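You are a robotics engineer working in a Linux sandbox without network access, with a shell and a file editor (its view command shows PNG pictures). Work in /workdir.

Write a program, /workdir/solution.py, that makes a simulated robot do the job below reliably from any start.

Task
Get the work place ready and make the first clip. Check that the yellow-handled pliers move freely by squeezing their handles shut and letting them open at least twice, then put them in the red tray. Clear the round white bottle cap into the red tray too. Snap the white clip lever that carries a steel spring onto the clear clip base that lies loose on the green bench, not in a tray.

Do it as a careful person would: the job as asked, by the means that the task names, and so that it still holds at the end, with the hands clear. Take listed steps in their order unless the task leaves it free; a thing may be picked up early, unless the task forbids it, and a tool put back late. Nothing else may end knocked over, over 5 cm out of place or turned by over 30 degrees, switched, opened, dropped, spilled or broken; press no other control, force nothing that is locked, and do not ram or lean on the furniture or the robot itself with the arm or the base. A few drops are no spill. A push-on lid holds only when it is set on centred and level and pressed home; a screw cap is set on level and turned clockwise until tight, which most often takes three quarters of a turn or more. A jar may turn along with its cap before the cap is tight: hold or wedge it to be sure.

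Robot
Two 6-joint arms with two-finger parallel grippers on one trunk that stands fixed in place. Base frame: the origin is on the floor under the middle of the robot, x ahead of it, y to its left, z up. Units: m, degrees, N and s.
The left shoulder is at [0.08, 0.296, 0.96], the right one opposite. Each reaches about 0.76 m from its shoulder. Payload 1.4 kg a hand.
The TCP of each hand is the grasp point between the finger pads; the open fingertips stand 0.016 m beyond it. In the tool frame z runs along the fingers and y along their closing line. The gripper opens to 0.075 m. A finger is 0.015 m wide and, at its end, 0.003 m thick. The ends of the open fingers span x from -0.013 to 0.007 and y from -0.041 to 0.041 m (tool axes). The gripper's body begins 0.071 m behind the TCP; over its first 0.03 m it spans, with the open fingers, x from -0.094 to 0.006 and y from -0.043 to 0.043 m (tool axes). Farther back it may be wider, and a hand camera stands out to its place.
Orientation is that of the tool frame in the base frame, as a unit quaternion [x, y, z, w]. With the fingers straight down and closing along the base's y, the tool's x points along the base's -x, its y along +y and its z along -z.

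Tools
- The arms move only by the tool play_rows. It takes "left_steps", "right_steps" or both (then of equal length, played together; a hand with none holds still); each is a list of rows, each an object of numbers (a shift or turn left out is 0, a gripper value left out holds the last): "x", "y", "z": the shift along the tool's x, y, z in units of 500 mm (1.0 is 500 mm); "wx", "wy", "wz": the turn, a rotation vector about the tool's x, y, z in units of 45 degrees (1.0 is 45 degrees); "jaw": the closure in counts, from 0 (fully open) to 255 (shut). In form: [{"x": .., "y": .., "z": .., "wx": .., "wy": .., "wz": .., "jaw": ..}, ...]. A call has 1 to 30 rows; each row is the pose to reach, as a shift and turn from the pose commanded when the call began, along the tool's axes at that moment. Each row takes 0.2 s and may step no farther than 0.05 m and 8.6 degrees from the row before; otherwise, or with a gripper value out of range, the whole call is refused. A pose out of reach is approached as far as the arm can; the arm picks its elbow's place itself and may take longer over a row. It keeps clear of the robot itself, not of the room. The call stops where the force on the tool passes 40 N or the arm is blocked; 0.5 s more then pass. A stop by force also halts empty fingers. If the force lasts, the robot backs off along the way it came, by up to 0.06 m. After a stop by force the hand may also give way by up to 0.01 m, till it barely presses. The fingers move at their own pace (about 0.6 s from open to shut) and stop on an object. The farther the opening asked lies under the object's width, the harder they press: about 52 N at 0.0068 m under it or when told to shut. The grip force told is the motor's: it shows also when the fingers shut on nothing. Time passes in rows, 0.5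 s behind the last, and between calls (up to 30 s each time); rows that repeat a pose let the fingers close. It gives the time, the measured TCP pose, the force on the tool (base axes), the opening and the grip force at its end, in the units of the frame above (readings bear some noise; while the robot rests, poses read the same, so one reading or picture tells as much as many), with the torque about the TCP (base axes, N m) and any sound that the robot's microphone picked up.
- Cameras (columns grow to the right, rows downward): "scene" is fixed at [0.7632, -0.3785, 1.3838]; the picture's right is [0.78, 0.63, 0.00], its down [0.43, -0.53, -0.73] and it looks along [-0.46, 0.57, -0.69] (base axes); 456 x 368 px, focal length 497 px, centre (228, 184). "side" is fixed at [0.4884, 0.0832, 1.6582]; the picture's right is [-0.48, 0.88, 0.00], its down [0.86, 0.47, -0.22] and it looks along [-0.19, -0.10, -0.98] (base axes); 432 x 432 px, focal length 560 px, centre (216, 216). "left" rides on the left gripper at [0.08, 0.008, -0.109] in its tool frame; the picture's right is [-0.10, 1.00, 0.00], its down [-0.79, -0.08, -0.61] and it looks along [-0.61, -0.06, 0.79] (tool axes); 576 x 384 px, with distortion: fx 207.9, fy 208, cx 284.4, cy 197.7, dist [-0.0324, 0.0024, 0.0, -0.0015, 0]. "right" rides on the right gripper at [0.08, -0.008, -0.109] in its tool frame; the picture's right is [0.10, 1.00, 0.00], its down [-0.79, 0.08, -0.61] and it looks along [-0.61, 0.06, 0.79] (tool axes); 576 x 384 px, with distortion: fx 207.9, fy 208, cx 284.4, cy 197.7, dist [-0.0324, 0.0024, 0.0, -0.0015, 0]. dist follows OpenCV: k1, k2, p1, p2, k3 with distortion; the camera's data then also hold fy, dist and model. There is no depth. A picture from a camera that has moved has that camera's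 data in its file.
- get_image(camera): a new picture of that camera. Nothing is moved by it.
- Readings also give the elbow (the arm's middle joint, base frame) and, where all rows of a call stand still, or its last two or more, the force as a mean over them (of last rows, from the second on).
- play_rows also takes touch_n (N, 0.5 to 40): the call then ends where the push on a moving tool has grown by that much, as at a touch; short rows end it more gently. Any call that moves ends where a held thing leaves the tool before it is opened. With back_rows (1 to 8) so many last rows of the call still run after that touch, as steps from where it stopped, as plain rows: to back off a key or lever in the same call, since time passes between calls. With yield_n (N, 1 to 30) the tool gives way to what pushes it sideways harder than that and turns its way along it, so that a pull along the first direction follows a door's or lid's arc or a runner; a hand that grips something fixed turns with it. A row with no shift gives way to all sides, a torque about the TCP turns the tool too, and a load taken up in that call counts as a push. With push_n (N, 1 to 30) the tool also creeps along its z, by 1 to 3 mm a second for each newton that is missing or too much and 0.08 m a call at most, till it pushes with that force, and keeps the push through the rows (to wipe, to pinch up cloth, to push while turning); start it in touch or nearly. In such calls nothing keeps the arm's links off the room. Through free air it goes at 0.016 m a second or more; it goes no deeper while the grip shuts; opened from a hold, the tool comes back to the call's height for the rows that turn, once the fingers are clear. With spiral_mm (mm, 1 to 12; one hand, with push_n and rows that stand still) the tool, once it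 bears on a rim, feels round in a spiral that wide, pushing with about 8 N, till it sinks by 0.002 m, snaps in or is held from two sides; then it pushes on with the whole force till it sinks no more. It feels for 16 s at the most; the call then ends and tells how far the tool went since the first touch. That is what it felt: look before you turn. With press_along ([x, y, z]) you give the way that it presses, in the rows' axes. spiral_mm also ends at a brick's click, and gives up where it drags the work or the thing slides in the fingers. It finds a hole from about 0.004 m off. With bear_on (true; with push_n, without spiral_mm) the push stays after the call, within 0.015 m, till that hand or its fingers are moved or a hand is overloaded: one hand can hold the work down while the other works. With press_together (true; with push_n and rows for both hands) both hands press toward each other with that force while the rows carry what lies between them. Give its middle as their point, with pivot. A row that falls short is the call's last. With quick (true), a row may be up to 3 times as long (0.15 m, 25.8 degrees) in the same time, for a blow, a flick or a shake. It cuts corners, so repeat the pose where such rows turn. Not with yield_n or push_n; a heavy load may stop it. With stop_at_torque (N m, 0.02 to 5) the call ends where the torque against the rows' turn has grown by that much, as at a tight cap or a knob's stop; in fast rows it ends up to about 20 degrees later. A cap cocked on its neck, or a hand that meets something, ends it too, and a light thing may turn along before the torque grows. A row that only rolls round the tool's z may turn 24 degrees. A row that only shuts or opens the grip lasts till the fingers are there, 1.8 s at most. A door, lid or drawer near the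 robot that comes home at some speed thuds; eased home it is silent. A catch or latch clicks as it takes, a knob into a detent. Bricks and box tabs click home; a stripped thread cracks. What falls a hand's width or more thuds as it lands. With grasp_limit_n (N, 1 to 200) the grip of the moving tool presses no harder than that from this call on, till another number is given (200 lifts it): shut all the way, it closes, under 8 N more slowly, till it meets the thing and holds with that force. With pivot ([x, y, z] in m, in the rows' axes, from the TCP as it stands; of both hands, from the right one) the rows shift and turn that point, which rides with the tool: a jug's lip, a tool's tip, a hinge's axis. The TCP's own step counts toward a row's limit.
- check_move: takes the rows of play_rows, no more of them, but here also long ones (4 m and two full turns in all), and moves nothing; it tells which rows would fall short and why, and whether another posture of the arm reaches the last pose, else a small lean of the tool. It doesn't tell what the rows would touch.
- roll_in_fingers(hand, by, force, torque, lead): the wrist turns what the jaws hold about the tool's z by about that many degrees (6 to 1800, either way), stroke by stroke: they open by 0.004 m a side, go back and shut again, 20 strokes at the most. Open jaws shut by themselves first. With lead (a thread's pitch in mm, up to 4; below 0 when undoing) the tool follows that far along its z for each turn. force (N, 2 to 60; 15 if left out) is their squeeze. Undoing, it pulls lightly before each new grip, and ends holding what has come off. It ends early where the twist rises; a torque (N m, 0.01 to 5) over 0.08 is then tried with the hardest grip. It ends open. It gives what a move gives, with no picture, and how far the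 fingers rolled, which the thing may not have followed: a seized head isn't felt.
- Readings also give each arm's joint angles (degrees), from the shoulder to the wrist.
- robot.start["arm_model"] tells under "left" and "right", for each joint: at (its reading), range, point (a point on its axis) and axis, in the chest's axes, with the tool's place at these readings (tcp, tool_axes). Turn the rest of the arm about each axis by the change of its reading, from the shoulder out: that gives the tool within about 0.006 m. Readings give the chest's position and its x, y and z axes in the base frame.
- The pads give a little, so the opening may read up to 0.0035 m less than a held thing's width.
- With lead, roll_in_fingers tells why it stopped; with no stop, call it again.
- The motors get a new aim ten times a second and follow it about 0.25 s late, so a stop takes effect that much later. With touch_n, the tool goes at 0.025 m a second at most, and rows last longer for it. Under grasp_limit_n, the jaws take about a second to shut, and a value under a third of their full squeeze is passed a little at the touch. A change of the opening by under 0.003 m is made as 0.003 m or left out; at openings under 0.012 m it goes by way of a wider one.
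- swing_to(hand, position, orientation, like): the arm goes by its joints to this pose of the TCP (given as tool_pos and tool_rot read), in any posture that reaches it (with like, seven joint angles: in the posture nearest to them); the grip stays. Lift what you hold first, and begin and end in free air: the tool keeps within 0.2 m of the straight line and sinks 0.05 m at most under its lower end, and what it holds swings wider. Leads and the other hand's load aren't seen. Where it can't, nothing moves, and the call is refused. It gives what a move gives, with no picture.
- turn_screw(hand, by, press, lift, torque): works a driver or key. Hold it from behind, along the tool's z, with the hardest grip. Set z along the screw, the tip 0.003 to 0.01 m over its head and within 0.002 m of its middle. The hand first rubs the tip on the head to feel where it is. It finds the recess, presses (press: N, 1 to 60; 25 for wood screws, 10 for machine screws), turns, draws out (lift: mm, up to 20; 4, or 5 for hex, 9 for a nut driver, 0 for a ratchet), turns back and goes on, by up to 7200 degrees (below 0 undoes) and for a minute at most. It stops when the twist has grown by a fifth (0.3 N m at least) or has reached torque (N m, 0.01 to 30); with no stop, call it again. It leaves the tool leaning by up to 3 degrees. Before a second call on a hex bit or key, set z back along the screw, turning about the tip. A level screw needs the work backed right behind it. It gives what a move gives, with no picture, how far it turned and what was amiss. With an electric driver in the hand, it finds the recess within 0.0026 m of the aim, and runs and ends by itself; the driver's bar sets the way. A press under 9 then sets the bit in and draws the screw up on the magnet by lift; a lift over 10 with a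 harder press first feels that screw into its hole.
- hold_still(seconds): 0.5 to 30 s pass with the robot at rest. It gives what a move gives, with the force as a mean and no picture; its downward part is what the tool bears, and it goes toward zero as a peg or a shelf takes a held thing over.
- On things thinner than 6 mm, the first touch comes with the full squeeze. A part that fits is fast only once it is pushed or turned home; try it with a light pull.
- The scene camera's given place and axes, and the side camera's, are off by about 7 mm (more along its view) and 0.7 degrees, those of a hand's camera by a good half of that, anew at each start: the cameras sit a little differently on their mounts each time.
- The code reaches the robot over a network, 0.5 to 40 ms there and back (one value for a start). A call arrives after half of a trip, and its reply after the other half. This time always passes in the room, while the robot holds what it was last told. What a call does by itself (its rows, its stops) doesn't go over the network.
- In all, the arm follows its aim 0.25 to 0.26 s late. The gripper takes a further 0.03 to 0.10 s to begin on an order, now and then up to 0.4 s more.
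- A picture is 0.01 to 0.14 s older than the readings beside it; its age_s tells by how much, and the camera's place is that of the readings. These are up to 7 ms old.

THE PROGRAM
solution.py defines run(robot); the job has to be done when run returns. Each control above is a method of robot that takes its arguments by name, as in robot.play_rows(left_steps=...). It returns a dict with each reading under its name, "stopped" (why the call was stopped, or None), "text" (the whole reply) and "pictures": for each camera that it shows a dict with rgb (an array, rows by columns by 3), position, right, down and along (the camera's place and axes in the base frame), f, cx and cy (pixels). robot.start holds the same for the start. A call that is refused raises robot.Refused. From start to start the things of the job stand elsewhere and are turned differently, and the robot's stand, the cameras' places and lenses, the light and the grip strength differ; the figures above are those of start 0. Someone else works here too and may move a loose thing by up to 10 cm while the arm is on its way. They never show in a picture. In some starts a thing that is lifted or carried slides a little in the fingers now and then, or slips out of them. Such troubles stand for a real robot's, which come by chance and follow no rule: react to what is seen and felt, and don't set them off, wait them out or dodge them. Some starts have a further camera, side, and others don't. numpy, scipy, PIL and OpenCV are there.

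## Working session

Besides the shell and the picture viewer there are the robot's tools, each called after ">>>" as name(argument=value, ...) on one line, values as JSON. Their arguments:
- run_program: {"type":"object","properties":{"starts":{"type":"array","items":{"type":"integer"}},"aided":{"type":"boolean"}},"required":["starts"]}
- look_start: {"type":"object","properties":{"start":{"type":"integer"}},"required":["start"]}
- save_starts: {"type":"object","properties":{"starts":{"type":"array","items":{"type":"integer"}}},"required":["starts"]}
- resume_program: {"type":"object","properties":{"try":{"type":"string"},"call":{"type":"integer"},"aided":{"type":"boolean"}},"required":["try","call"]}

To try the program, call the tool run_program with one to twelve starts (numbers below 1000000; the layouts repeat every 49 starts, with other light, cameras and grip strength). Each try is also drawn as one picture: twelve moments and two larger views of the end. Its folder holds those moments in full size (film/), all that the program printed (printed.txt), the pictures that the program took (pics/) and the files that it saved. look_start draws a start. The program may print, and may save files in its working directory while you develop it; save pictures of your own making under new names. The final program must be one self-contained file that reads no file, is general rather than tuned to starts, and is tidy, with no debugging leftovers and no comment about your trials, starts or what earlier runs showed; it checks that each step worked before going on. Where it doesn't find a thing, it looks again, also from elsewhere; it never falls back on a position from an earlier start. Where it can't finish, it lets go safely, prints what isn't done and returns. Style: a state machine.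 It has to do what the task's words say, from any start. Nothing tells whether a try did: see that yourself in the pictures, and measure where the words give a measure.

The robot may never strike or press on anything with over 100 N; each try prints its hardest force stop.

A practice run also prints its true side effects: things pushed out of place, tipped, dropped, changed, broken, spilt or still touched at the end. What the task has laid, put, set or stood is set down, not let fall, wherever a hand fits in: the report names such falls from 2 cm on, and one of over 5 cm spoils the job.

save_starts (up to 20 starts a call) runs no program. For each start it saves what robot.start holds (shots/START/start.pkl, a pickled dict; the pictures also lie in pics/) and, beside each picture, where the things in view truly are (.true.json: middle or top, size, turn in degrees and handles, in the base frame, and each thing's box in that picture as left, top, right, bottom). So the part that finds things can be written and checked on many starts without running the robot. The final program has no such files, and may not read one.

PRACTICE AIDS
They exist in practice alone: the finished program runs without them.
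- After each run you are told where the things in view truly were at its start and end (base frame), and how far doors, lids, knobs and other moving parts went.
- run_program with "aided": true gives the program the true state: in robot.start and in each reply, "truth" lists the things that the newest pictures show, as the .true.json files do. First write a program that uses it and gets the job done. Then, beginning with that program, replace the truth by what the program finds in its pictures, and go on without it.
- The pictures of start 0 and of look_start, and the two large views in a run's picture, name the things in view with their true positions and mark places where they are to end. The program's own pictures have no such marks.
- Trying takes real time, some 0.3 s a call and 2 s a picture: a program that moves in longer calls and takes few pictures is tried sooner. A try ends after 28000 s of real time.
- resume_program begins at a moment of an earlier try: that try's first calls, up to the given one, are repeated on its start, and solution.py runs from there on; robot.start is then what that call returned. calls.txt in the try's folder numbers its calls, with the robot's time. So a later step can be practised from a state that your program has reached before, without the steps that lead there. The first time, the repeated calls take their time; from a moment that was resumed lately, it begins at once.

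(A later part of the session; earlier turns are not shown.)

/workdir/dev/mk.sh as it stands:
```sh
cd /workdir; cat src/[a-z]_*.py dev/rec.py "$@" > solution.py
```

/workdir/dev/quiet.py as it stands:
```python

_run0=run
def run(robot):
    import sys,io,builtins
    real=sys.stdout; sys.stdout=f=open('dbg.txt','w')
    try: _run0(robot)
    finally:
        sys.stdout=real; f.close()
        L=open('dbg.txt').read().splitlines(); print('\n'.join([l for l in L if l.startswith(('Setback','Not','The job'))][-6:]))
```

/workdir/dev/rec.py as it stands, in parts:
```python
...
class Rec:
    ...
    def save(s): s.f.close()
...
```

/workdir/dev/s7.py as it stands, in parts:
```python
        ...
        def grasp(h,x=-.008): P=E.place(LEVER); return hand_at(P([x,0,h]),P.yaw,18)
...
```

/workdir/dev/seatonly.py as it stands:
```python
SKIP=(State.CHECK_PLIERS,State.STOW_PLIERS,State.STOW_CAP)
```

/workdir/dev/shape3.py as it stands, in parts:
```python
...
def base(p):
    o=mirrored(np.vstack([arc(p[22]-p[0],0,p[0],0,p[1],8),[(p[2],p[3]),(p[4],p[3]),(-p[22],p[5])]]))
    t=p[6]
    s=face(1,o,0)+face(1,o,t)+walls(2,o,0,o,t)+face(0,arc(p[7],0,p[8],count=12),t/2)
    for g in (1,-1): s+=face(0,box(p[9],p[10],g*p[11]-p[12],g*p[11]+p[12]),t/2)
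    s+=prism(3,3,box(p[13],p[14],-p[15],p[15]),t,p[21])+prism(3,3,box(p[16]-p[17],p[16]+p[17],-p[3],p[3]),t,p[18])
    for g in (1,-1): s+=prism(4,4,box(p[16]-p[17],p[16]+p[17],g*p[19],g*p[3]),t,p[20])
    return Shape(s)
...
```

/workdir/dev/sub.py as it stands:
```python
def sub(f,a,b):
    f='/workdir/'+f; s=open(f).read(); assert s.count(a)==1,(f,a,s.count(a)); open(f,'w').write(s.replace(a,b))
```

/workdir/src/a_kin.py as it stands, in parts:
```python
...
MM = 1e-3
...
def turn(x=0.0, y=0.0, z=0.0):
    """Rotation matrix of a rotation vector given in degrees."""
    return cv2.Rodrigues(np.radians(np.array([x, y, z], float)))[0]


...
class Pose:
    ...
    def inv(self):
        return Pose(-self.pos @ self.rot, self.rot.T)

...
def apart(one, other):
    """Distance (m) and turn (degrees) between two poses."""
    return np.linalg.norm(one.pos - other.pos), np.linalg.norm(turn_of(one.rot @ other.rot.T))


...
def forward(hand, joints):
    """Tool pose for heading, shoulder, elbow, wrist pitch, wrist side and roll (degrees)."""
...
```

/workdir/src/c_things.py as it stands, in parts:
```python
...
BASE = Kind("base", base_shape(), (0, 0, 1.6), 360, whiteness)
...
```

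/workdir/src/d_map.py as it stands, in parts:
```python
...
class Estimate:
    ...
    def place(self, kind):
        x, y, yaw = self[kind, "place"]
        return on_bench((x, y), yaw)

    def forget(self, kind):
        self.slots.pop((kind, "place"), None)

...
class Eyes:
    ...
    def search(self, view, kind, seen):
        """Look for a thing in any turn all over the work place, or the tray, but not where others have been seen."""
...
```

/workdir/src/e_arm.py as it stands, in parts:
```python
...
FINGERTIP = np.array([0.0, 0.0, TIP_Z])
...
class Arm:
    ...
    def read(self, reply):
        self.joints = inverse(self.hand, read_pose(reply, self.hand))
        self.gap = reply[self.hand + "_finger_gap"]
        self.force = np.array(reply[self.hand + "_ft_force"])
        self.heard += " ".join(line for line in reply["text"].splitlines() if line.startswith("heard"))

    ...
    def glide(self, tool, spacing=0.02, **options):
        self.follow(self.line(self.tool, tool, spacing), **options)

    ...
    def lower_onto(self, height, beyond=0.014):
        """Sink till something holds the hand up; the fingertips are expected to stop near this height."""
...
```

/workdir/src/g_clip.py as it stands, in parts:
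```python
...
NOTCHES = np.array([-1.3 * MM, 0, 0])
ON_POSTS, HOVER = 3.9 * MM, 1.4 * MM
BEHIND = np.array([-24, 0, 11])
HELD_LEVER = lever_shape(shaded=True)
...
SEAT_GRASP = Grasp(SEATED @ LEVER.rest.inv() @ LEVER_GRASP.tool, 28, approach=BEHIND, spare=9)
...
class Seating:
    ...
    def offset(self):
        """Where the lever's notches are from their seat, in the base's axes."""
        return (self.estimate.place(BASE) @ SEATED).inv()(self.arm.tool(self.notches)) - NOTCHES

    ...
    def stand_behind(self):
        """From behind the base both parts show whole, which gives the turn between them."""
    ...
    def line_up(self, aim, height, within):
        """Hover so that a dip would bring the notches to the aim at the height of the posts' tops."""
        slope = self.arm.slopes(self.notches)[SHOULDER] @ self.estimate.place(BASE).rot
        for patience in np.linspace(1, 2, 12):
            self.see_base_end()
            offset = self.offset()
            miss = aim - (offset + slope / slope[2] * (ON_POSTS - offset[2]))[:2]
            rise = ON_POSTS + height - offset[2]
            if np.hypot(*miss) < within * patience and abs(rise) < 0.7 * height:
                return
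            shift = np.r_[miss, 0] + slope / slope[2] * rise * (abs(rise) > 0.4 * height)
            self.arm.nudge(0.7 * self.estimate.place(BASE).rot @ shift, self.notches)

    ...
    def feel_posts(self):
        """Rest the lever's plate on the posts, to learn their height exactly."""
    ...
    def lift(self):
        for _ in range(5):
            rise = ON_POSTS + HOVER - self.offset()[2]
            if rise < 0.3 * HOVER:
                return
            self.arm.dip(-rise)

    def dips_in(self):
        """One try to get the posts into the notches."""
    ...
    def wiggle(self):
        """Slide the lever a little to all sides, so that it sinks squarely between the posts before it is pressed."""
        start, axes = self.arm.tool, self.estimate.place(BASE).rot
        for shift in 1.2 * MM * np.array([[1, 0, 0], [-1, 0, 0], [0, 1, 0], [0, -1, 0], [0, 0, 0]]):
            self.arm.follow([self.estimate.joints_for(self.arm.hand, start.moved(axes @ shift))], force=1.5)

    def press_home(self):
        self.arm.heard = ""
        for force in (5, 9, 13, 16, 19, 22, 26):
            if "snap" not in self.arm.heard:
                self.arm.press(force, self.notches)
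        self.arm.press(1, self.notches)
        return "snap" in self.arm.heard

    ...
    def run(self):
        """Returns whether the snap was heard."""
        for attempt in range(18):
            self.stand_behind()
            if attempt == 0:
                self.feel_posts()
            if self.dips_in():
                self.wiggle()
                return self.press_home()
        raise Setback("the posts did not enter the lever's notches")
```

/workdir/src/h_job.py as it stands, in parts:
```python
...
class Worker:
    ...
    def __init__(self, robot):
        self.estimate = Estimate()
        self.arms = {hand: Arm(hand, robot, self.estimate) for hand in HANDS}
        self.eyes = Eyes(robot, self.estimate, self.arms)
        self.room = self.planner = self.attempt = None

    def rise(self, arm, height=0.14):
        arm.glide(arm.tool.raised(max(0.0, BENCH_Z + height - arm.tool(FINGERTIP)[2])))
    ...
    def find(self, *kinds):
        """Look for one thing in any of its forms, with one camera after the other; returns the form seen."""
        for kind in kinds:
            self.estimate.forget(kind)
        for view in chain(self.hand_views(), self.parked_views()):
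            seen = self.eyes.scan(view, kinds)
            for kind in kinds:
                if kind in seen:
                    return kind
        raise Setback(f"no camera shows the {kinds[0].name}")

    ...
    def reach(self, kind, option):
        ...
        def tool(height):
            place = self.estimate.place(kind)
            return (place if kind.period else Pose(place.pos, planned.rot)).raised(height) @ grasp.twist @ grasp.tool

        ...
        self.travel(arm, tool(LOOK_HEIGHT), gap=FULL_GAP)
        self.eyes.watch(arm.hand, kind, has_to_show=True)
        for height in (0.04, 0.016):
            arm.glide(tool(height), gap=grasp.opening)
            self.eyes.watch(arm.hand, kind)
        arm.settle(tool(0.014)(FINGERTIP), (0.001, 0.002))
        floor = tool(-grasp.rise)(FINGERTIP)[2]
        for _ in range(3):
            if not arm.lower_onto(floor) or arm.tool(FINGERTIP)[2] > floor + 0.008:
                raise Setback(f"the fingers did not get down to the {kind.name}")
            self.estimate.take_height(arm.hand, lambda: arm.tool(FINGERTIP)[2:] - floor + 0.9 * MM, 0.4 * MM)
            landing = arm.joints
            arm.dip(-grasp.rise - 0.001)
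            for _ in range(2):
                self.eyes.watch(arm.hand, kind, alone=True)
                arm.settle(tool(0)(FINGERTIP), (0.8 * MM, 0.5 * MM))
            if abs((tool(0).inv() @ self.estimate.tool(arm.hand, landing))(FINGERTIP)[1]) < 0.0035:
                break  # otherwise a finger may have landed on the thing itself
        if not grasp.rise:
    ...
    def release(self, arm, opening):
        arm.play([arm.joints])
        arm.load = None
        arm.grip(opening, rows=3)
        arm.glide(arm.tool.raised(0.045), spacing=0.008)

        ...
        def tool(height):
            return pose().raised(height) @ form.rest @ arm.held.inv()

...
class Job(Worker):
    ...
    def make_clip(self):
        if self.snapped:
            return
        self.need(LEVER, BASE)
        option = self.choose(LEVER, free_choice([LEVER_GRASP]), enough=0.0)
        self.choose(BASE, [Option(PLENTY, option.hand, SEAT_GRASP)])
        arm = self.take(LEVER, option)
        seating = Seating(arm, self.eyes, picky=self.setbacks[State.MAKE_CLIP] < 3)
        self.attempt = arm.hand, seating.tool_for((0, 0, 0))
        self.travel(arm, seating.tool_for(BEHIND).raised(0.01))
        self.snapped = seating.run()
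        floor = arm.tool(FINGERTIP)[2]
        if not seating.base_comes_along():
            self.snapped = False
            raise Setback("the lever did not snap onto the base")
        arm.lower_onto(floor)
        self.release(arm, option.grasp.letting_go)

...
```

```bash
cd /workdir && for s in 109 116; do echo == $s; grep "missed at\|IN \|Setb\|felt\|took lever" runs/048_start$s/dbg.txt | cut -c1-90 | sed 's/missed at//' ; done; grep "behind" runs/048_start109/dbg.txt | cut -c1-120 | sed -n '1p;10p;19p;30p;38p'; grep -A12 " IN " runs/048_start112/dbg.txt | head -30 | cut -c1-120
```

```text
== 109
[143] took lever gap 14.3 held [ 7.61  0.   14.13]
[159]   felt at z 3.8
[167]    [-0.87  0.85] z 4.0 T [-1.  1.  4.] 1 1|1
[180]    [-0.85  0.65] z 3.9 T [-1.  1.  4.] 1 0|0
[199]    [-1.44  0.82] z 4.2 T [-2.  1.  4.] 1 1|1
[218]    [-0.84  0.17] z 3.9 T [-1.  0.  4.] 0 0|0
[229]    [-0.17 -0.14] z 4.4 T [-0. -1.  4.] 0 0|0
[253]    [-0.95  0.4 ] z 3.8 T [-1.  0.  4.] -2 0|0
[278]    [-0.76  0.11] z 4.2 T [-1. -1.  4.] 0 0|0
[297]    [-0.4  0.4] z 3.9 T [-1.  0.  4.] 0 0|0
[316]    [-0.01  0.15] z 3.8 T [-0. -1.  4.] 0 0|1
[341]    [-1.95  0.96] z 3.7 T [-2.  0.  4.] 0 0|0
[360]    [-0.92  0.09] z 4.1 T [-1. -1.  4.] 0 0|0
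[384]    [-0.72  0.25] z 3.9 T [-1.  0.  4.] -1 0|0
[416]    [-1.52  0.19] z 4.0 T [-2.  0.  4.] 1 2|0
[431]    [-0.8   0.53] z 3.9 T [-1.  0.  4.] 0 0|0
[456]    [-1.21  0.86] z 4.1 T [-2.  1.  4.] 1 0|0
[488]    [-1.53  1.13] z 4.0 T [-2.  1.  4.] -1 1|1
[505]    [-1.42  0.87] z 3.8 T [-2.  1.  4.] 0 0|0
[522]    [-1.26  1.27] z 4.2 T [-2.  1.  4.] 0 0|0
Setback in snapping the lever onto the base: the posts did not enter the lever's notches
[552] took lever gap 14.3 held [ 8.4   0.   13.68]
[568]   felt at z 2.9
[590]    [-0.19 -0.07] z 4.1 T [-0. -1.  4.] 1 0|0
[605]    [-0.39 -0.57] z 3.6 T [-1. -1.  4.] 2 0|0
[624]    [-0.79  1.27] z 3.8 T [-1.  1.  4.] 1 0|0
[653]    [-1.04  1.15] z 3.9 T [-1.  0.  4.] 6 1|1
[672]    [-1.92  1.93] z 3.7 T [-2.  2.  4.] 0 0|0
[687]    [-0.36  0.21] z 3.9 T [-0.  0.  4.] 2 0|0
[700]    [-1.96  1.67] z 3.8 T [-2.  2.  4.] 0 0|0
[729]    [-1.81  0.02] z 4.2 T [-2.  0.  4.] 0 0|0
[746]    [-0.48  0.29] z 3.5 T [-1.  0.  3.] -1 1|0
[770]    [-0.45 -0.59] z 3.8 T [-0. -1.  3.] 0 1|0
[791]    [-0.98  0.55] z 3.8 T [-1.  0.  4.] 1 1|0
[814]    [-0.08 -0.72] z 3.5 T [-0.  0.  4.] -1 1|2
[837]    [-1.67  0.42] z 3.8 T [-2.  0.  4.] 1 0|0
[869]    [-1.83  6.7 ] z 4.0 T [-2.  6.  4.] 1 2|1
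[888]    [-0.44 -0.  ] z 3.8 T [-0.  0.  4.] 2 1|0
[919]    [-0.26  0.53] z 3.9 T [-1. -0.  4.] 5 1|0
[948]    [-0.05  0.56] z 3.9 T [-0. -1.  4.] 6 2|1
[975]    [-0.26  0.69] z 3.9 T [-0.  0.  3.] 3 1|1
Setback in snapping the lever onto the base: the posts did not enter the lever's notches
[1006] took lever gap 14.3 held [ 7.58  0.   14.3 ]
[1021]   felt at z 3.3
[1035]    [-2.19  0.33] z 3.8 T [-1.  0.  4.] -1 0|0
[1064]    [-1.13  0.2 ] z 3.7 T [-1.  1.  4.] -3 1|1
[1079]    [-0.01  0.38] z 3.4 T [-0.  1.  3.] -1 1|4
[1089]   IN [1.63 0.11 1.36]
== 116
Setback in checking the pliers: the pliers is not where it was
[198] took lever gap 14.3 held [ 7.32  0.   13.87]
[214]   felt at z 3.9
[236]    [-1.27  0.57] z 4.2 T [-2.  0.  3.] 0 2|2
[253]    [-1.18  0.7 ] z 4.0 T [-1.  1.  3.] 1 2|0
[278]    [-0.66  0.4 ] z 3.3 T [-1.  1.  4.] 0 2|2
[309]    [-0.73  0.04] z 4.4 T [-1. -1.  3.] 1 2|2
[342]    [-1.02  0.86] z 4.0 T [-1.  1.  4.] 0 2|0
[378]    [-1.15  0.84] z 3.8 T [-1.  1.  3.] 0 2|0
[391]    [-0.41  0.33] z 4.1 T [-0.  0.  3.] 0 2|0
[422]    [ 0.59 -0.87] z 4.2 T [ 1. -1.  3.] 0 3|1
[447]    [-0.65  0.67] z 3.8 T [-1. -0.  4.] 0 2|0
[482]    [-0.4   0.29] z 3.6 T [-1. -0.  4.] 0 2|2
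[503]    [-1.06  1.06] z 3.9 T [-1.  1.  4.] 0 2|0
[535]    [-0.41  0.4 ] z 3.7 T [-0.  1.  4.] 0 3|2
[569]   IN [-0.59 -1.71  1.45]
[148] behind gap 14.3 held [ 8.64  0.3  14.13] q [-40.  46.  86.  39.   8.  41.] T [ 2. -1.  7.] 0 1|0
[321] behind gap 14.3 held [ 8.6   0.35 14.13] q [-40.  46.  86.  40.   9.  43.] T [-0. -3.  6.] 0 1|0
[557] behind gap 14.3 held [ 8.18  0.1  13.68] q [-40.  47.  85.  40.   9.  46.] T [ 0. -4.  8.] 1 1|0
[796] behind gap 14.3 held [ 8.12  0.11 13.68] q [-41.  47.  85.  40.   9.  44.] T [ 1. -4.  7.] 0 1|0
[1040] behind gap 14.3 held [10.04  0.35 14.3 ] q [-43.  46.  85.  38.   7.  28.] T [-1. -3.  6.] -5 1|0
[276]   IN [-0.6   1.91  2.07]
[282]     press 5 z 1.4 Fz 4.5 gap 14.4 
[283]     press 9 z 0.4 Fz 7.6 gap 14.4 
[284]     press 13 z -0.8 Fz 12.7 gap 14.4 
[285]     press 16 z -1.7 Fz 16.5 gap 14.4 
[286]     press 19 z -3.8 Fz 17.1 gap 14.4 
[287]     press 22 z -5.1 Fz 20.5 gap 14.4 
[288]     press 26 z -5.8 Fz 24.5 gap 14.4 
[289]     press 1 z -0.7 Fz 4.1 gap 14.4 
[291] pull False [ 2.74  1.65 -0.  ] T [0. 2. 7.] 0 8|0 base z 753.0
Setback in snapping the lever onto the base: the lever did not snap onto the base
[298] set down lever
[298] choose lever left ease 11.1 face 0 lean 23 bank 0
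--
[349]   IN [-0.12  1.02  1.86]
[355]     press 5 z 1.6 Fz 3.2 gap 14.4 
[356]     press 9 z -0.3 Fz 8.5 gap 14.4 
[357]     press 13 z -1.8 Fz 11.5 gap 14.4 
[358]     press 16 z -3.2 Fz 14.5 gap 14.4 heard: snap
[359]     press 1 z -0.5 Fz 2.8 gap 14.4 heard: snap
[361] pull True [-0.78 -0.64  0.  ] T [-1.  0. -1.] 0 5|5 base z 761.0
[363]   lowered True -0.0 above, Fz 4.2
The job is done.
```

```bash
cd /workdir && cat > /tmp/st2.py <<'EOF'
import re,glob,sys,numpy as np
np.set_printoptions(precision=2,suppress=True,linewidth=200)
A=lambda s:np.array(s.split(),float)
allr=[]
for d in sorted(sum([glob.glob('/workdir/runs/%s_*'%r) for r in sys.argv[1:]],[])):
    try: L=open(d+'/dbg.txt').read().splitlines()
    except Exception: continue
    R=[];q=None;ins=[]
    for l in L:
        m=re.search(r'lined aim \[(.*?)\] at \[(.*?)\]',l)
        if m: aim,at=A(m.group(1)),A(m.group(2))
        m=re.search(r' q \[(.*?)\] T',l)
        if m: q=A(m.group(1))
        m=re.search(r'missed at \[(.*?)\].*T \[(.*?)\]',l)
        if m: R.append(np.r_[aim,at,A(m.group(1)),A(m.group(2))[:2]])
        if ' IN ' in l: ins.append(aim)
    if len(R)>=4:
        R=np.array(R); e=R[:,5:7]-R[:,:2]; md=np.median(e,0)
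        print(d.split('/')[-1],len(R),'aim',R[:,:2].mean(0),'land-aim',md,'mad',1.48*np.median(np.abs(e-md),0),'hover-aim',np.median(R[:,2:4]-R[:,:2],0),'T-land',(R[:,7:9]-R[:,5:7]).mean(0),'q',q[[0,4,5]],'IN aim',*ins)
EOF
python3 /tmp/st2.py 039 041 047 048
```

```text
039_start13 13 aim [-0.38  0.  ] land-aim [-1.28  0.34] mad [0.99 0.47] hover-aim [0.18 0.65] T-land [-5.2  -0.29] q [-23.   1. 101.] IN aim [-0.3  0. ]
039_start16 14 aim [-0.29  0.01] land-aim [-0.47  0.26] mad [0.81 0.84] hover-aim [-0.55  0.47] T-land [ 0.34 -0.1 ] q [-23.   4.  52.] IN aim [-0.3  0.1]
039_start20 6 aim [-0.28  0.03] land-aim [-0.46 -0.42] mad [0.42 0.52] hover-aim [-0.11 -0.9 ] T-land [0.1  0.24] q [-36.  -5. -83.] IN aim [-0.2  0.1]
039_start27 6 aim [-0.27  0.05] land-aim [-0.6  -0.52] mad [0.15 0.44] hover-aim [-0.09 -0.81] T-land [ 0.69 -0.04] q [-35.  -6. -86.] IN aim [-0.3  0.1]
039_start38 6 aim [-0.33  0.12] land-aim [-0.35 -0.56] mad [0.37 0.5 ] hover-aim [ 0.07 -0.55] T-land [0.89 0.45] q [-41.  -4. -72.] IN aim [-0.1  0.1]
039_start4 29 aim [-0.52  0.2 ] land-aim [ 0.22 -0.26] mad [0.44 0.37] hover-aim [ 0.45 -0.33] T-land [0.61 0.34] q [ -29.   -2. -118.] IN aim
039_start45 4 aim [-0.25 -0.05] land-aim [-0.47  0.03] mad [0.44 0.05] hover-aim [-0.02 -0.27] T-land [ 1.88 -0.77] q [-40.  -4. -80.] IN aim [-0.2  0. ]
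039_start8 9 aim [-0.2   0.01] land-aim [-0.8  -0.01] mad [0.43 0.13] hover-aim [-0.41 -0.27] T-land [-0.    0.08] q [-34.  -0. -28.] IN aim [0. 0.]
041_start51 16 aim [-0.16 -0.03] land-aim [-0.95  0.06] mad [0.38 0.31] hover-aim [-0.77 -0.24] T-land [ 0.97 -0.37] q [-39.  -7. -34.] IN aim [-0.2 -0.1]
041_start56 30 aim [-0.24 -0.03] land-aim [-0.6   0.49] mad [0.82 0.72] hover-aim [-0.16  0.52] T-land [-0.12 -0.23] q [-26.   6.  52.] IN aim [-0.4  0. ]
041_start57 5 aim [-0.28 -0.08] land-aim [-0.53  0.19] mad [0.46 0.52] hover-aim [-0.38 -0.24] T-land [ 0.51 -0.62] q [-30.  -4. -37.] IN aim [-0.1 -0.1]
041_start59 38 aim [-0.22  0.08] land-aim [-0.14 -0.23] mad [0.33 0.6 ] hover-aim [-0.05 -0.53] T-land [0.8 0.1] q [-39.  -8. -78.] IN aim
041_start62 6 aim [-0.25  0.  ] land-aim [-0.54  0.11] mad [0.48 0.72] hover-aim [ 0.14 -0.61] T-land [0.31 0.15] q [-32. -12. -80.] IN aim [-0.1  0. ]
041_start76 9 aim [-0.28  0.  ] land-aim [-0.95 -0.13] mad [0.15 0.37] hover-aim [-0.45 -0.41] T-land [ 0.36 -0.92] q [-30.  -8. -46.] IN aim [-0.1  0. ]
047_start52 38 aim [0.05 0.01] land-aim [-0.85  0.02] mad [0.24 0.57] hover-aim [-0.57  0.28] T-land [0.32 0.67] q [ 43.  -9. -72.] IN aim [0.1 0. ]
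047_start56 10 aim [-0.17 -0.02] land-aim [-0.21  0.17] mad [0.42 0.56] hover-aim [-0.12  0.6 ] T-land [-0.37  0.42] q [-26.   8.  70.] IN aim [ 0.1 -0.1]
048_start109 39 aim [-0.26 -0.04] land-aim [-0.56  0.42] mad [0.71 0.46] hover-aim [-0.51  0.43] T-land [-0.13 -0.32] q [-43.   7.  33.] IN aim [-0.4 -0.1]
048_start115 10 aim [-0.01  0.  ] land-aim [-0.6   0.03] mad [0.51 0.16] hover-aim [-0.7   0.08] T-land [-0.5   0.54] q [-39.   5.  17.] IN aim [0.3 0.1]
048_start116 12 aim [-0.21 -0.09] land-aim [-0.49  0.58] mad [0.38 0.28] hover-aim [-0.24  0.76] T-land [-0.05 -0.11] q [-31.  10.  59.] IN aim [-0.1 -0.2]
048_start120 11 aim [-0.23  0.  ] land-aim [-0.68 -0.22] mad [0.33 0.77] hover-aim [-0.48 -0.21] T-land [ 0.39 -0.46] q [-29.  -8. -44.] IN aim [0.1 0. ]
048_start134 13 aim [-0.41  0.01] land-aim [-0.02 -0.13] mad [0.28 0.65] hover-aim [-0.05 -0.67] T-land [ 0.73 -0.11] q [-36. -10. -86.] IN aim [-1.  0.]
```

```bash
cd /workdir && cat dev/load.py | head -20; cat > /tmp/st3.py <<'EOF'
exec(open('/workdir/dev/load.py').read())
import re,glob,sys
np.set_printoptions(precision=2,suppress=True,linewidth=200)
A=lambda s:np.array(s.split(),float)
rows=[]
for n,d in enumerate(sorted(sum([glob.glob('/workdir/runs/%s_*'%r) for r in sys.argv[1:]],[]))):
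    try: L=open(d+'/dbg.txt').read().splitlines()
    except Exception: continue
    for l in L:
        if 'choose lever' in l: hand=l.split()[3]
        m=re.search(r'\[(\d+)\]\s+lined aim \[(.*?)\] at \[(.*?)\]',l)
        if m: aim,at=A(m.group(2)),A(m.group(3))
        m=re.search(r' q \[(.*?)\] T \[.*?\] (-?\d+)',l)
        if m:
            q=A(m.group(1)); t=forward(hand,q); base=t@SEAT_GRASP.tool.inv(); N=np.array([.0065,0,.014])
            s=(forward(hand,q+[0,.01,0,0,0,0])(N)-t(N))@turn(z=base.yaw); s=s/s[2]; yaw0=int(m.group(2)); k=0
        m=re.search(r'missed at \[(.*?)\] z (\S+) T \[(.*?)\] (-?\d+)',l)
        if m: rows.append(np.r_[n,aim,at,s[:2],A(m.group(1)),float(m.group(2)),A(m.group(3))[:2],int(m.group(4)),k,0]); k+=1
        if ' IN ' in l: rows.append(np.r_[n,aim,at,s[:2],[np.nan]*5,yaw0,k,1])
R=np.array(rows); np.save('/tmp/dips.npy',R)
M=R[R[:,-1]==0]; M=M[np.abs(M[:,13])<4]
aim,at,s,land=M[:,1:3],M[:,3:6],M[:,6:8],M[:,8:10]
print(len(M),'slope range',s.min(0),s.max(0),'hover z',at[:,2].mean(),at[:,2].std())
pred=at[:,:2]+s*(3.9-at[:,2:3])
print('pred-aim',np.median(pred-aim,0),1.48*np.median(np.abs(pred-aim),0))
for ax in (0,1):
    y=land[:,ax]-at[:,ax]; X=np.c_[np.ones(len(y)),s[:,ax],s[:,ax]*(5.3-at[:,2])]
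    w=np.ones(len(y))
    for _ in range(10):
        c=np.linalg.lstsq(X*w[:,None],y*w,rcond=None)[0]; r=y-X@c; w=1/np.sqrt(1+(r/.4)**2)
    per=[np.median(r[M[:,0]==n]) for n in np.unique(M[:,0]) if (M[:,0]==n).sum()>5]
    print(ax,'coef',c,'resid mad',1.48*np.median(np.abs(r)),'pcts',np.percentile(r,[5,16,50,84,95]),'per start',np.array(per))
I=R[R[:,-1]==1]
print('IN hover',np.c_[I[:,3:6],I[:,6:8]])
EOF
python3 /tmp/st3.py 039 041 047 048
```

```text
import pickle,sys,time,json,glob,os
for f in sorted(glob.glob('/workdir/'+os.environ.get('SRC','src')+'/[a-z]_*.py')): exec(compile(open(f).read(),f,'exec'))
np.set_printoptions(precision=2,suppress=True,linewidth=200)
TN={'tray':'red reject tray','pliers':'long-nose pliers','cap':'white bottle cap','base':'clear clip base','lever':'sprung white clip lever'}
def true_poses(things):
    T={t['name']:t for t in things}; P={}
    for k,n in TN.items():
        if n in T: P[k]=on_bench(T[n]['centre'],T[n]['yaw'])
    if 'reject tray' in T and 'tray' not in P: P['tray']=on_bench(T['reject tray']['top'],T['reject tray']['yaw'])
    if 'pliers handle' in T and 'pliers' in P: P['pliers']=on_bench(T['pliers handle']['pivot'],T['long-nose pliers']['yaw']-3)
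    return P
def shot_things(i,cams=('scene','side','left','right')):
    return sum([json.load(open(f'/workdir/shots/{i}/pics/000_{c}.true.json'))['things'] for c in cams],[])
def shot(i): return pickle.load(open(f'/workdir/shots/{i}/start.pkl','rb'))
def plot(series,title='',size=(420,300)):
    im=np.full((size[1],size[0],3),255,np.uint8); A=np.concatenate([np.ravel(s) for s in series]); lo,hi=A.min(),A.max()
    for s,c in zip(series,[(0,0,0),(255,0,0),(0,0,255),(0,160,0),(200,0,200)]):
        P=np.c_[np.linspace(8,size[0]-8,len(s)),size[1]-8-(np.array(s)-lo)/(hi-lo+1e-9)*(size[1]-30)].round().astype(np.int32)
        cv2.polylines(im,[P],False,c,1,cv2.LINE_AA); [cv2.circle(im,tuple(p),2,c,-1) for p in P]
    cv2.putText(im,'%s [%.2f..%.2f]'%(title,lo,hi),(3,14),0,.45,(0,0,0),1); return im
225 slope range [-0.53 -0.57] [0.11 0.5 ] hover z 5.25688888888889 0.43962924896236133
pred-aim [0.04 0.  ] [0.3  0.31]
0 coef [-0.23 -0.1   0.84] resid mad 0.5811173299472805 pcts [-1.15 -0.61  0.01  0.62  1.33] per start [-0.5  -0.09 -0.38 -0.42  0.11 -0.02  0.16 -0.41  0.05  0.15 -0.02 -0.01]
1 coef [ 0.06 -0.32  0.38] resid mad 0.548642624667863 pcts [-1.15 -0.6   0.01  0.63  1.02] per start [-0.04  0.1   0.31 -0.14  0.19  0.    0.07 -0.19 -0.53  0.07 -0.21  0.04]
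IN hover [[-0.74 -0.05  4.51 -0.    0.47]
 [-0.29 -0.69  3.44 -0.29  0.37]
 [-0.56 -0.62  4.64 -0.01 -0.49]
 [-0.5  -0.75  5.89 -0.07 -0.57]
 [-0.34 -0.06  4.49 -0.04 -0.55]
 [-0.88 -0.17  4.63 -0.46 -0.3 ]
 [-0.77 -0.5   5.52 -0.44 -0.43]
 [-0.17 -0.43  4.76 -0.14 -0.42]
 [-0.53  0.27  4.49 -0.13  0.46]
 [-0.21  3.99  3.51 -0.08 -0.45]
 [-0.12 -0.56  4.66 -0.41 -0.22]
 [-0.45 -0.39  4.88 -0.41 -0.25]
 [-0.53 -0.8   5.46 -0.4  -0.27]
 [ 0.01 -0.43  5.18 -0.04 -0.47]
 [-1.36 -0.62  5.26 -0.53 -0.28]
 [-0.24 -0.22  4.46 -0.19  0.4 ]
 [-0.53 -0.07  4.94 -0.37 -0.28]
 [-0.59 -0.08  4.64 -0.13 -0.49]
 [-0.24 -0.16  5.13 -0.08 -0.45]
 [-0.9   0.01  4.86 -0.41 -0.23]
 [-0.44 -0.01  4.73 -0.41 -0.43]
 [-0.38  0.59  4.95 -0.21  0.41]
 [-0.48 -1.26  6.03 -0.15 -0.46]
 [-0.06  2.65  4.67 -0.15  0.42]
 [-1.45  0.32  5.29 -0.45  0.13]
 [-0.86  0.14  4.61 -0.39  0.26]
 [-0.4  -0.4   4.62 -0.02 -0.47]
 [-0.02 -0.65  4.63 -0.02 -0.46]
 [-0.71  0.15  5.21 -0.47  0.15]
 [ 0.34  0.04  4.47 -0.28  0.48]
 [ 0.05 -0.36  4.65 -0.35 -0.34]
 [-0.43 -0.23  4.68 -0.45 -0.31]
 [-0.5  -0.73  5.27 -0.05 -0.47]
 [-0.51 -0.37  5.   -0.48 -0.3 ]
 [-0.24 -0.73  5.93  0.09 -0.45]
 [-0.15 -0.37  4.65 -0.01 -0.55]
 [-0.8  -0.13  4.49 -0.03 -0.49]]
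```

```bash
cd /workdir && cat > /tmp/st4.py <<'EOF'
import re,glob,sys,pickle,numpy as np
np.set_printoptions(precision=2,suppress=True,linewidth=200)
A=lambda s:np.array(s.split(),float)
out=[]
for d in sorted(sum([glob.glob('/workdir/runs/%s_*'%r) for r in sys.argv[1:]],[])):
    f=open(d+'/log.pkl','rb'); T=[]
    while True:
        try: n,k,r=pickle.load(f)
        except Exception: break
        t={t['name']:t for t in r.get('truth',[])}
        T.append((n,t.get('sprung white clip lever'),t.get('steel clip spring'),t.get('clear clip base')))
    for l in open(d+'/dbg.txt'):
        m=re.search(r'\[(\d+)\]\s+lined aim \[(.*?)\] at \[(.*?)\]',l); m2=re.search(r'\[(\d+)\]\s+missed at',l)
        if m and A(m.group(2))[0]>-3: c,z,kind=int(m.group(1)),A(m.group(3))[2],0
        elif m2: c,z,kind=int(m2.group(1)),3.9,1
        else: continue
        while T[c][0]!='get_image': c-=1
        _,lv,sp,b=T[c]
        if lv and b: out.append((kind,z,lv['centre'][2]*1000-750,*(np.array(lv['foot_top_z'])*1000-750),(sp['centre'][2]*1000-750) if sp else np.nan,b['tilt'],lv['tilt']))
O=np.array(out)
print('rest',np.nanmean(O[O[:,0]==1][:,1:],0),(O[:,0]==1).sum())
H=O[O[:,0]==0]
for lo,hi in ((3,4.7),(4.7,5),(5,5.3),(5.3,5.6),(5.6,7)):
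    h=H[(H[:,1]>=lo)&(H[:,1]<hi)]; print('hover',len(h),np.nanmean(h[:,1:],0))
EOF
python3 /tmp/st4.py 047 048
```

```text
rest [3.9  8.04 6.58 9.6  7.04 0.94 1.81] 140
hover 25 [4.59 8.24 6.72 9.92 7.2  0.16 2.36]
hover 35 [4.85 8.37 7.   9.86 7.31 0.14 1.77]
hover 38 [ 5.15  8.66  7.18 10.18  7.66  0.11  1.71]
hover 29 [ 5.44  8.9   7.48 10.48  7.86  0.03  1.86]
hover 28 [ 5.88  9.46  8.04 10.93  8.5   0.    1.71]
```

```bash
cd /workdir && cat > /tmp/ed.py <<'EOF'
exec(open('/workdir/dev/sub.py').read())
g='src/g_clip.py'; h='src/h_job.py'
sub(g,'''ON_POSTS, HOVER = 3.9 * MM, 1.4 * MM
''','''HOVER = 1.2 * MM
TOUCHING, ON_POSTS = 4.7 * MM, 3.9 * MM  # heights of the notches as the joints read them: just in touch, and borne
RECOIL = np.array([-0.25 * MM, 0])  # how the notches' measured place changes as the soft wrist takes the load
''')
sub(g,'''            miss = aim - (offset + slope / slope[2] * (ON_POSTS - offset[2]))[:2]
            rise = ON_POSTS + height - offset[2]
''','''            miss = aim - RECOIL - (offset + slope / slope[2] * (TOUCHING - offset[2]))[:2]
            rise = TOUCHING + height - offset[2]
''')
sub(g,"            rise = ON_POSTS + HOVER - self.offset()[2]\n","            rise = TOUCHING + HOVER - self.offset()[2]\n")
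sub(g,'''        for attempt in range(18):
            self.stand_behind()
            if attempt == 0:
                self.feel_posts()
            if self.dips_in():
                self.wiggle()
                return self.press_home()
''','''        self.feel_posts()
        for _ in range(18):
            if self.dips_in():
                self.wiggle()
                return self.press_home()
            self.stand_behind()
''')
sub(h,'''        self.room = self.planner = self.attempt = None
''','''        self.room = self.planner = self.attempt = None
        self.homes = {}
''')
sub(h,'''        self.estimate.forget(kind)
        if not grasp.widths''','''        self.estimate.forget(kind)
        self.homes.pop(kind, None)
        if not grasp.widths''')
sub(h,'''        self.snapped = seating.run()
        floor = arm.tool(FINGERTIP)[2]
''','''        seating.stand_behind()
        home = self.homes.setdefault(BASE, self.estimate.place(BASE))
        self.snapped = seating.run()
        floor = arm.tool(FINGERTIP)[2]
''')
sub(h,'''        arm.lower_onto(floor)
        self.release(arm, option.grasp.letting_go)
''','''        if apart(home, self.estimate.place(BASE))[0] < 0.05:  # undo what the dips have pushed and turned the base
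            arm.glide(home @ self.estimate.place(BASE).inv() @ arm.tool, spacing=0.005)
        arm.lower_onto(floor)
        self.release(arm, option.grasp.letting_go)
''')
EOF
python3 /tmp/ed.py && cat src/f_room.py
```

```text
# ---------------------------------------------------------------- free space and the choice of grasps

CELL, GRID_CORNER, GRID_SIZE = 0.005, np.array([0.1, -0.45, BENCH_Z]), (150, 190, 29)
PLENTY, EASY, FEASIBLE = 12.0, 4.0, -1.0
FAR, TRUNK_X = 0.04, 0.16
VESSEL_HEIGHTS = ((is_yellow, 0.019), (is_red, 0.029), (is_light_blue, 0.103))


def hand_wires():
    """Edges of one finger with the jaws shut, and of the gripper's body and its camera, in the tool's axes."""
    sections = [(16, -5, 3), (0, -19, 7), (-14, -30, 9), (-32, -45, 19), (-50, -65, 22)]
    finger = prism(1, 1, box(-94, 6, 0, 25), -68, -55)
    for (z0, x0, y0), (z1, x1, y1) in zip(sections, sections[1:]):
        finger += walls(1, box(x0, 6, 0, y0), z0, box(x1, 6, 0, y1), z1)
    body = prism(1, 1, box(-94, 6, -50, 50), -110, -71) + prism(1, 1, box(60, 100, -30, 30), -130, -92)
    return wire(Shape(finger).loops(Pose()), 6 * MM), wire(Shape(body).loops(Pose()), 12 * MM)


FINGER_WIRE, BODY_WIRE = hand_wires()


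@lru_cache(maxsize=32)
def hand_points(gap):
    finger = FINGER_WIRE + [0, gap / 2, 0]
    return np.vstack([finger, finger * [1, -1, 1], BODY_WIRE])


def nearest(tree, points):
    return min(tree.query(points, distance_upper_bound=FAR)[0].min(), FAR)


def with_content(mask):
    """The pixels of trays and baskets, and of what lies in them."""
    count, labels, stats, _ = cv2.connectedComponentsWithStats(cv2.dilate(np.uint8(mask), np.ones((3, 3), np.uint8)))
    filled = np.zeros(mask.shape, np.uint8)
    for label in 1 + np.flatnonzero(stats[1:count, cv2.CC_STAT_AREA] > 200):
        cv2.fillConvexPoly(filled, cv2.convexHull(cv2.findNonZero(np.uint8(labels == label))), 1)
    return filled > 0


class Room:
    """What stands on the bench: space is solid until the bench, or a vessel of known height, has been seen below it."""

    def __init__(self, estimate, views):
        self.estimate = estimate
        self.points = np.float32(GRID_CORNER + CELL * np.moveaxis(np.indices(GRID_SIZE), 0, -1))
        free = np.logical_or.reduce([self.seen_through(view) for view in views])
        free[..., 0] |= self.under_things()
        labels, _ = ndimage.label(ndimage.binary_opening(free[..., 0], iterations=2))
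        bench = labels == 1 + np.argmax(np.bincount(labels.ravel(), minlength=2)[1:])
        taken = ndimage.binary_opening(np.maximum.accumulate(bench, axis=0) & ~free[..., 0], np.ones((3, 3)))
        self.elbow_room = CELL * ndimage.distance_transform_edt(ndimage.binary_fill_holes(bench) & ~taken)
        overhang = CELL * ndimage.distance_transform_edt(~taken)[..., None]
        labels, _ = ndimage.label(~free & (overhang <= 0.012 + 0.3 * (self.points[..., 2] - BENCH_Z)))
        self.solid = cKDTree(self.points[np.isin(labels, labels[..., 0]) & (labels > 0)])

    def seen_through(self, view):
        rgb, view.pose = cv2.GaussianBlur(view.rgb, (0, 0), 1.0), self.estimate.camera(view)
        tops = np.where(is_bench(rgb), 0, 255).astype(np.uint8)
        for colour, height in VESSEL_HEIGHTS:
            tops[with_content(colour(rgb))] = np.ceil(height / CELL)
        tops = cv2.dilate(tops | 255 * view.hidden, np.ones((3, 3), np.uint8))
        return np.dstack([view.sample(np.uint8(tops <= level), self.points[:, :, level]) > 0
                          for level in range(GRID_SIZE[2])])

    def under_things(self):
        covered = np.zeros(GRID_SIZE[:2], np.uint8)
        for kind in self.estimate.things():
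            cells = self.cells(self.estimate.place(kind)(kind.outline))[:, ::-1]
            cv2.fillConvexPoly(covered, cv2.convexHull(np.ascontiguousarray(cells)), 1)
        return ndimage.binary_dilation(covered, iterations=2)

    @staticmethod
    def cells(points):
        return np.clip(np.round((points - GRID_CORNER)[:, :2] / CELL), 0, np.array(GRID_SIZE[:2]) - 1).astype(np.int32)

    def clearance(self, points, spared):
        """Distance of points from the known things, but for those spared, and from all else on the bench."""
        things = [nearest(kind.edges, self.estimate.place(kind).inv()(points))
                  for kind in self.estimate.things() if kind not in spared]
        return min(things, default=FAR), nearest(self.solid, points)

    def room_round(self, kind, pose):
        """How far a thing at this pose would lie from all else, and from the bench's edge."""
        points = pose(kind.edges.data[::4])
        return min(self.elbow_room[tuple(self.cells(points).T)].min(), self.clearance(points, [kind])[0])

    def spots(self, kind):
        """Poses on the bare bench at which a thing could lie with room round it."""
        here = self.estimate.place(kind)(kind.mark) if self.estimate.knows(kind) else np.array([*WORK_CENTRE, 0])
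        for centre in self.points[::5, ::5, 0][self.elbow_room[::5, ::5] > 0.04]:
            if np.hypot(*(centre[:2] - WORK_CENTRE)) < 0.25:
                for yaw in range(0, 360, 30):
                    pose = on_bench(centre - turn(z=yaw) @ kind.mark, yaw)
                    if self.room_round(kind, pose) > 0.028:
                        yield np.hypot(*(centre - here)[:2]), pose


class Grasp:
    """The tool's pose in the frame of a thing, with the fingers' opening, the grip's force and the widths that it may
    find, the fingertips' rise over the bench, and the offset from which they come (all lengths in mm). `twist` is
    how the jaws move the thing as they shut; `spare` is the ease that has to be kept in reserve."""

    def __init__(self, tool, opening, force=0, widths=(0, 0), rise=0, approach=(0, 0, 15), twist=None, cost=0, spare=0):
        self.tool, self.force, self.twist, self.cost, self.spare = tool, force, twist or Pose(), cost, spare
        self.opening, self.widths, self.rise = opening * MM, np.array(widths) * MM, rise * MM
        self.approach, self.letting_go = np.array(approach) * MM, (opening - 4) * MM


def grasps(along, facings, leans, banks, opening, force, widths, rise=0.0, askew=(0,), flat=False):
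    """Grasps at a place along a thing's axis, with the fingertips just over the bench. Jaws that are set askew turn
    the thing as they shut; a flat thing is taken with the lowest part of the slanted fingertips."""
    found, place = [], Pose((along * MM, 0, 0))
    for facing, lean, bank, skew in product(facings, leans, banks, askew):
        tool = hand_at(place.pos, facing, lean, bank) @ Pose((-5 * MM * flat * np.tanh((lean + 12) / 25), 0, 0))
        cost = 0.06 * abs(lean - 8) + 0.4 * max(lean - 38, 0) + 0.3 * abs(bank) + 1.5 * (skew / 15) ** 2
        found.append(Grasp(tool.raised(rise * MM - lowest_corner(tool, opening * MM)), opening, force, widths, rise,
                           twist=place @ Pose(rot=turn(z=skew)) @ place.inv(), cost=cost))
    return found


LEANS = (-28, -20, -10, 0, 10, 20, 30, 38)
CARRYING = {PLIERS: grasps(-2, (0, 180), LEANS, (0, 8, -8), 28, 40, (13, 20), rise=0.5),
            CAP: grasps(0, range(0, 360, 20), (-15, 0, 12, 24, 32, 36, 41, 44), (0,), 38, 10, (22, 31), rise=2.5),
            BASE: grasps(-4, (0, 180), LEANS + (44,), (0,), 28, 12, (10, 15.5), askew=(0, 15, -15, 30, -30), flat=True),
            LEVER: grasps(-3, (0, 180), LEANS, (0,), 28, 15, (13, 20), rise=0.5, flat=True)}
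SQUEEZING = grasps(45, (0, 180), LEANS, (0,), 75, 45, (35, 56))

Option = namedtuple("Option", "ease hand grasp goal", defaults=(None, None, None))


def free_choice(choices):
    return [Option(PLENTY - grasp.cost, hand, grasp) for hand in HANDS for grasp in choices]


def easiest(options):
    return sorted((option for option in options if option.hand), key=lambda option: -option.ease)[:10]


class Planner:
    """Chooses hand, grasp and goal by their ease: the least of what the joints and the surroundings have to spare.
    Tool poses at which something has failed count as less easy."""

    def __init__(self, estimate, room):
        self.estimate, self.room, self.failures = estimate, room, []

    def ease(self, kind, option, pose, gap, to_beat):
        grasp, tool = option.grasp, pose @ option.grasp.tool
        ease = min(joint_room(self.estimate.joints_for(option.hand, tool)) - grasp.spare, PLENTY)
        share = 1 - grasp.cost / PLENTY
        if min(ease, share * ease) > to_beat:
            points, (back, _, low) = tool(hand_points(gap)), tool(BODY_WIRE).min(0)
            things, others = self.room.clearance(np.vstack([points, points + pose.rot @ grasp.approach]), [kind])
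            room = min(3 * things - 4 * MM, 0.86 * others - 3.5 * MM, low - BENCH_Z - 2 * MM, back - TRUNK_X)
            ease = min(ease, room / MM - grasp.spare)
            share *= 0.6 ** sum(hand == option.hand and np.all(np.less(apart(tool, failed), (0.03, 15)))
                                for hand, failed in self.failures)
        return min(ease, share * ease)

    def best_at(self, kind, pose, options):
        """The easiest of these options for a thing that lies at this pose."""
        best = Option(FEASIBLE)
        for option in sorted(options, key=lambda option: -option.ease):
            if option.ease <= best.ease:
                break
            ease = min(option.ease, self.ease(kind, option, pose @ option.grasp.twist, option.grasp.opening, best.ease))
            if ease > best.ease:
                best = option._replace(ease=ease)
        return best

    def carrying(self, kind, goals, options):
        """These options, each with its easiest goal among pairs of ease and pose."""
        goals, found = sorted(goals, key=lambda goal: -goal[0]), []
        for option in options:
            best = Option(FEASIBLE)
            for bound, goal in goals:
                if min(bound, option.ease) <= best.ease:
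                    break
                ease = min(bound, option.ease, self.ease(kind, option, goal, option.grasp.letting_go, best.ease))
                if ease > best.ease:
                    best = option._replace(ease=ease, goal=goal)
            found += [best] * bool(best.hand)
        return found

    def relay(self, kind, options):
        """The easiest way to carry a thing to a spot on the bench at which one of these options is easy."""
        place, options = self.estimate.place(kind), easiest(options)
        picks = easiest([self.best_at(kind, place, [option]) for option in free_choice(CARRYING[kind])])
        spots = self.room.spots(kind) if picks else []
        goals = [(self.best_at(kind, spot, options).ease - 12 * way, spot) for way, spot in spots]
        return (easiest(self.carrying(kind, goals, picks)) + [Option(FEASIBLE)])[0]

    def pliers_goals(self):
        """Poses in the tray that leave a pocket beside the nose, best with the handles away from the other things."""
        goals, stowed = [], STOWED[PLIERS]
        for end, side, (aside, yaw, ease) in product((0, 180), (1, -1), ((12, 11, PLENTY), (9, 7, 6.0))):
            place = self.estimate.place(TRAY) @ Pose(rot=turn(z=end)) @ Pose((0, -side * aside * MM, 0), turn(z=side * yaw))
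            things, _ = self.room.clearance(place(PLIERS.edges.data), [PLIERS, TRAY])
            goals.append((ease - 0.15 * (FAR - things) / MM, place @ stowed.rest))
        return goals

    def cap_goals(self):
        """Poses on the tray's floor that are open from above."""
        tray, goals = self.estimate.place(TRAY), []
        column = np.vstack([face(1, arc(0, 0, 14.15), z)[0][1] for z in range(5, 45, 4)])
        for x in np.linspace(-24, 24, 9) * MM:
            room, y = max((self.room.clearance(tray(column + (x, y, 0)), [CAP])[0], y) for y in np.arange(-18, 19) * MM)
            place = tray((x, y, 0))
            goals += [(3 * room / MM - 4, on_bench(place, yaw) @ STOWED[CAP].rest) for yaw in range(0, 360, 20)]
        return goals
```

```bash
cd /workdir && sh dev/mk.sh dev/dbg.py dev/quiet.py dev/seatonly.py && python3 -m pyflakes solution.py 2>/dev/null | head; rm -rf runs/0[0-2]*/pics runs/03[0-8]*/pics; du -sh runs
```

```text
8.1G	runs
```

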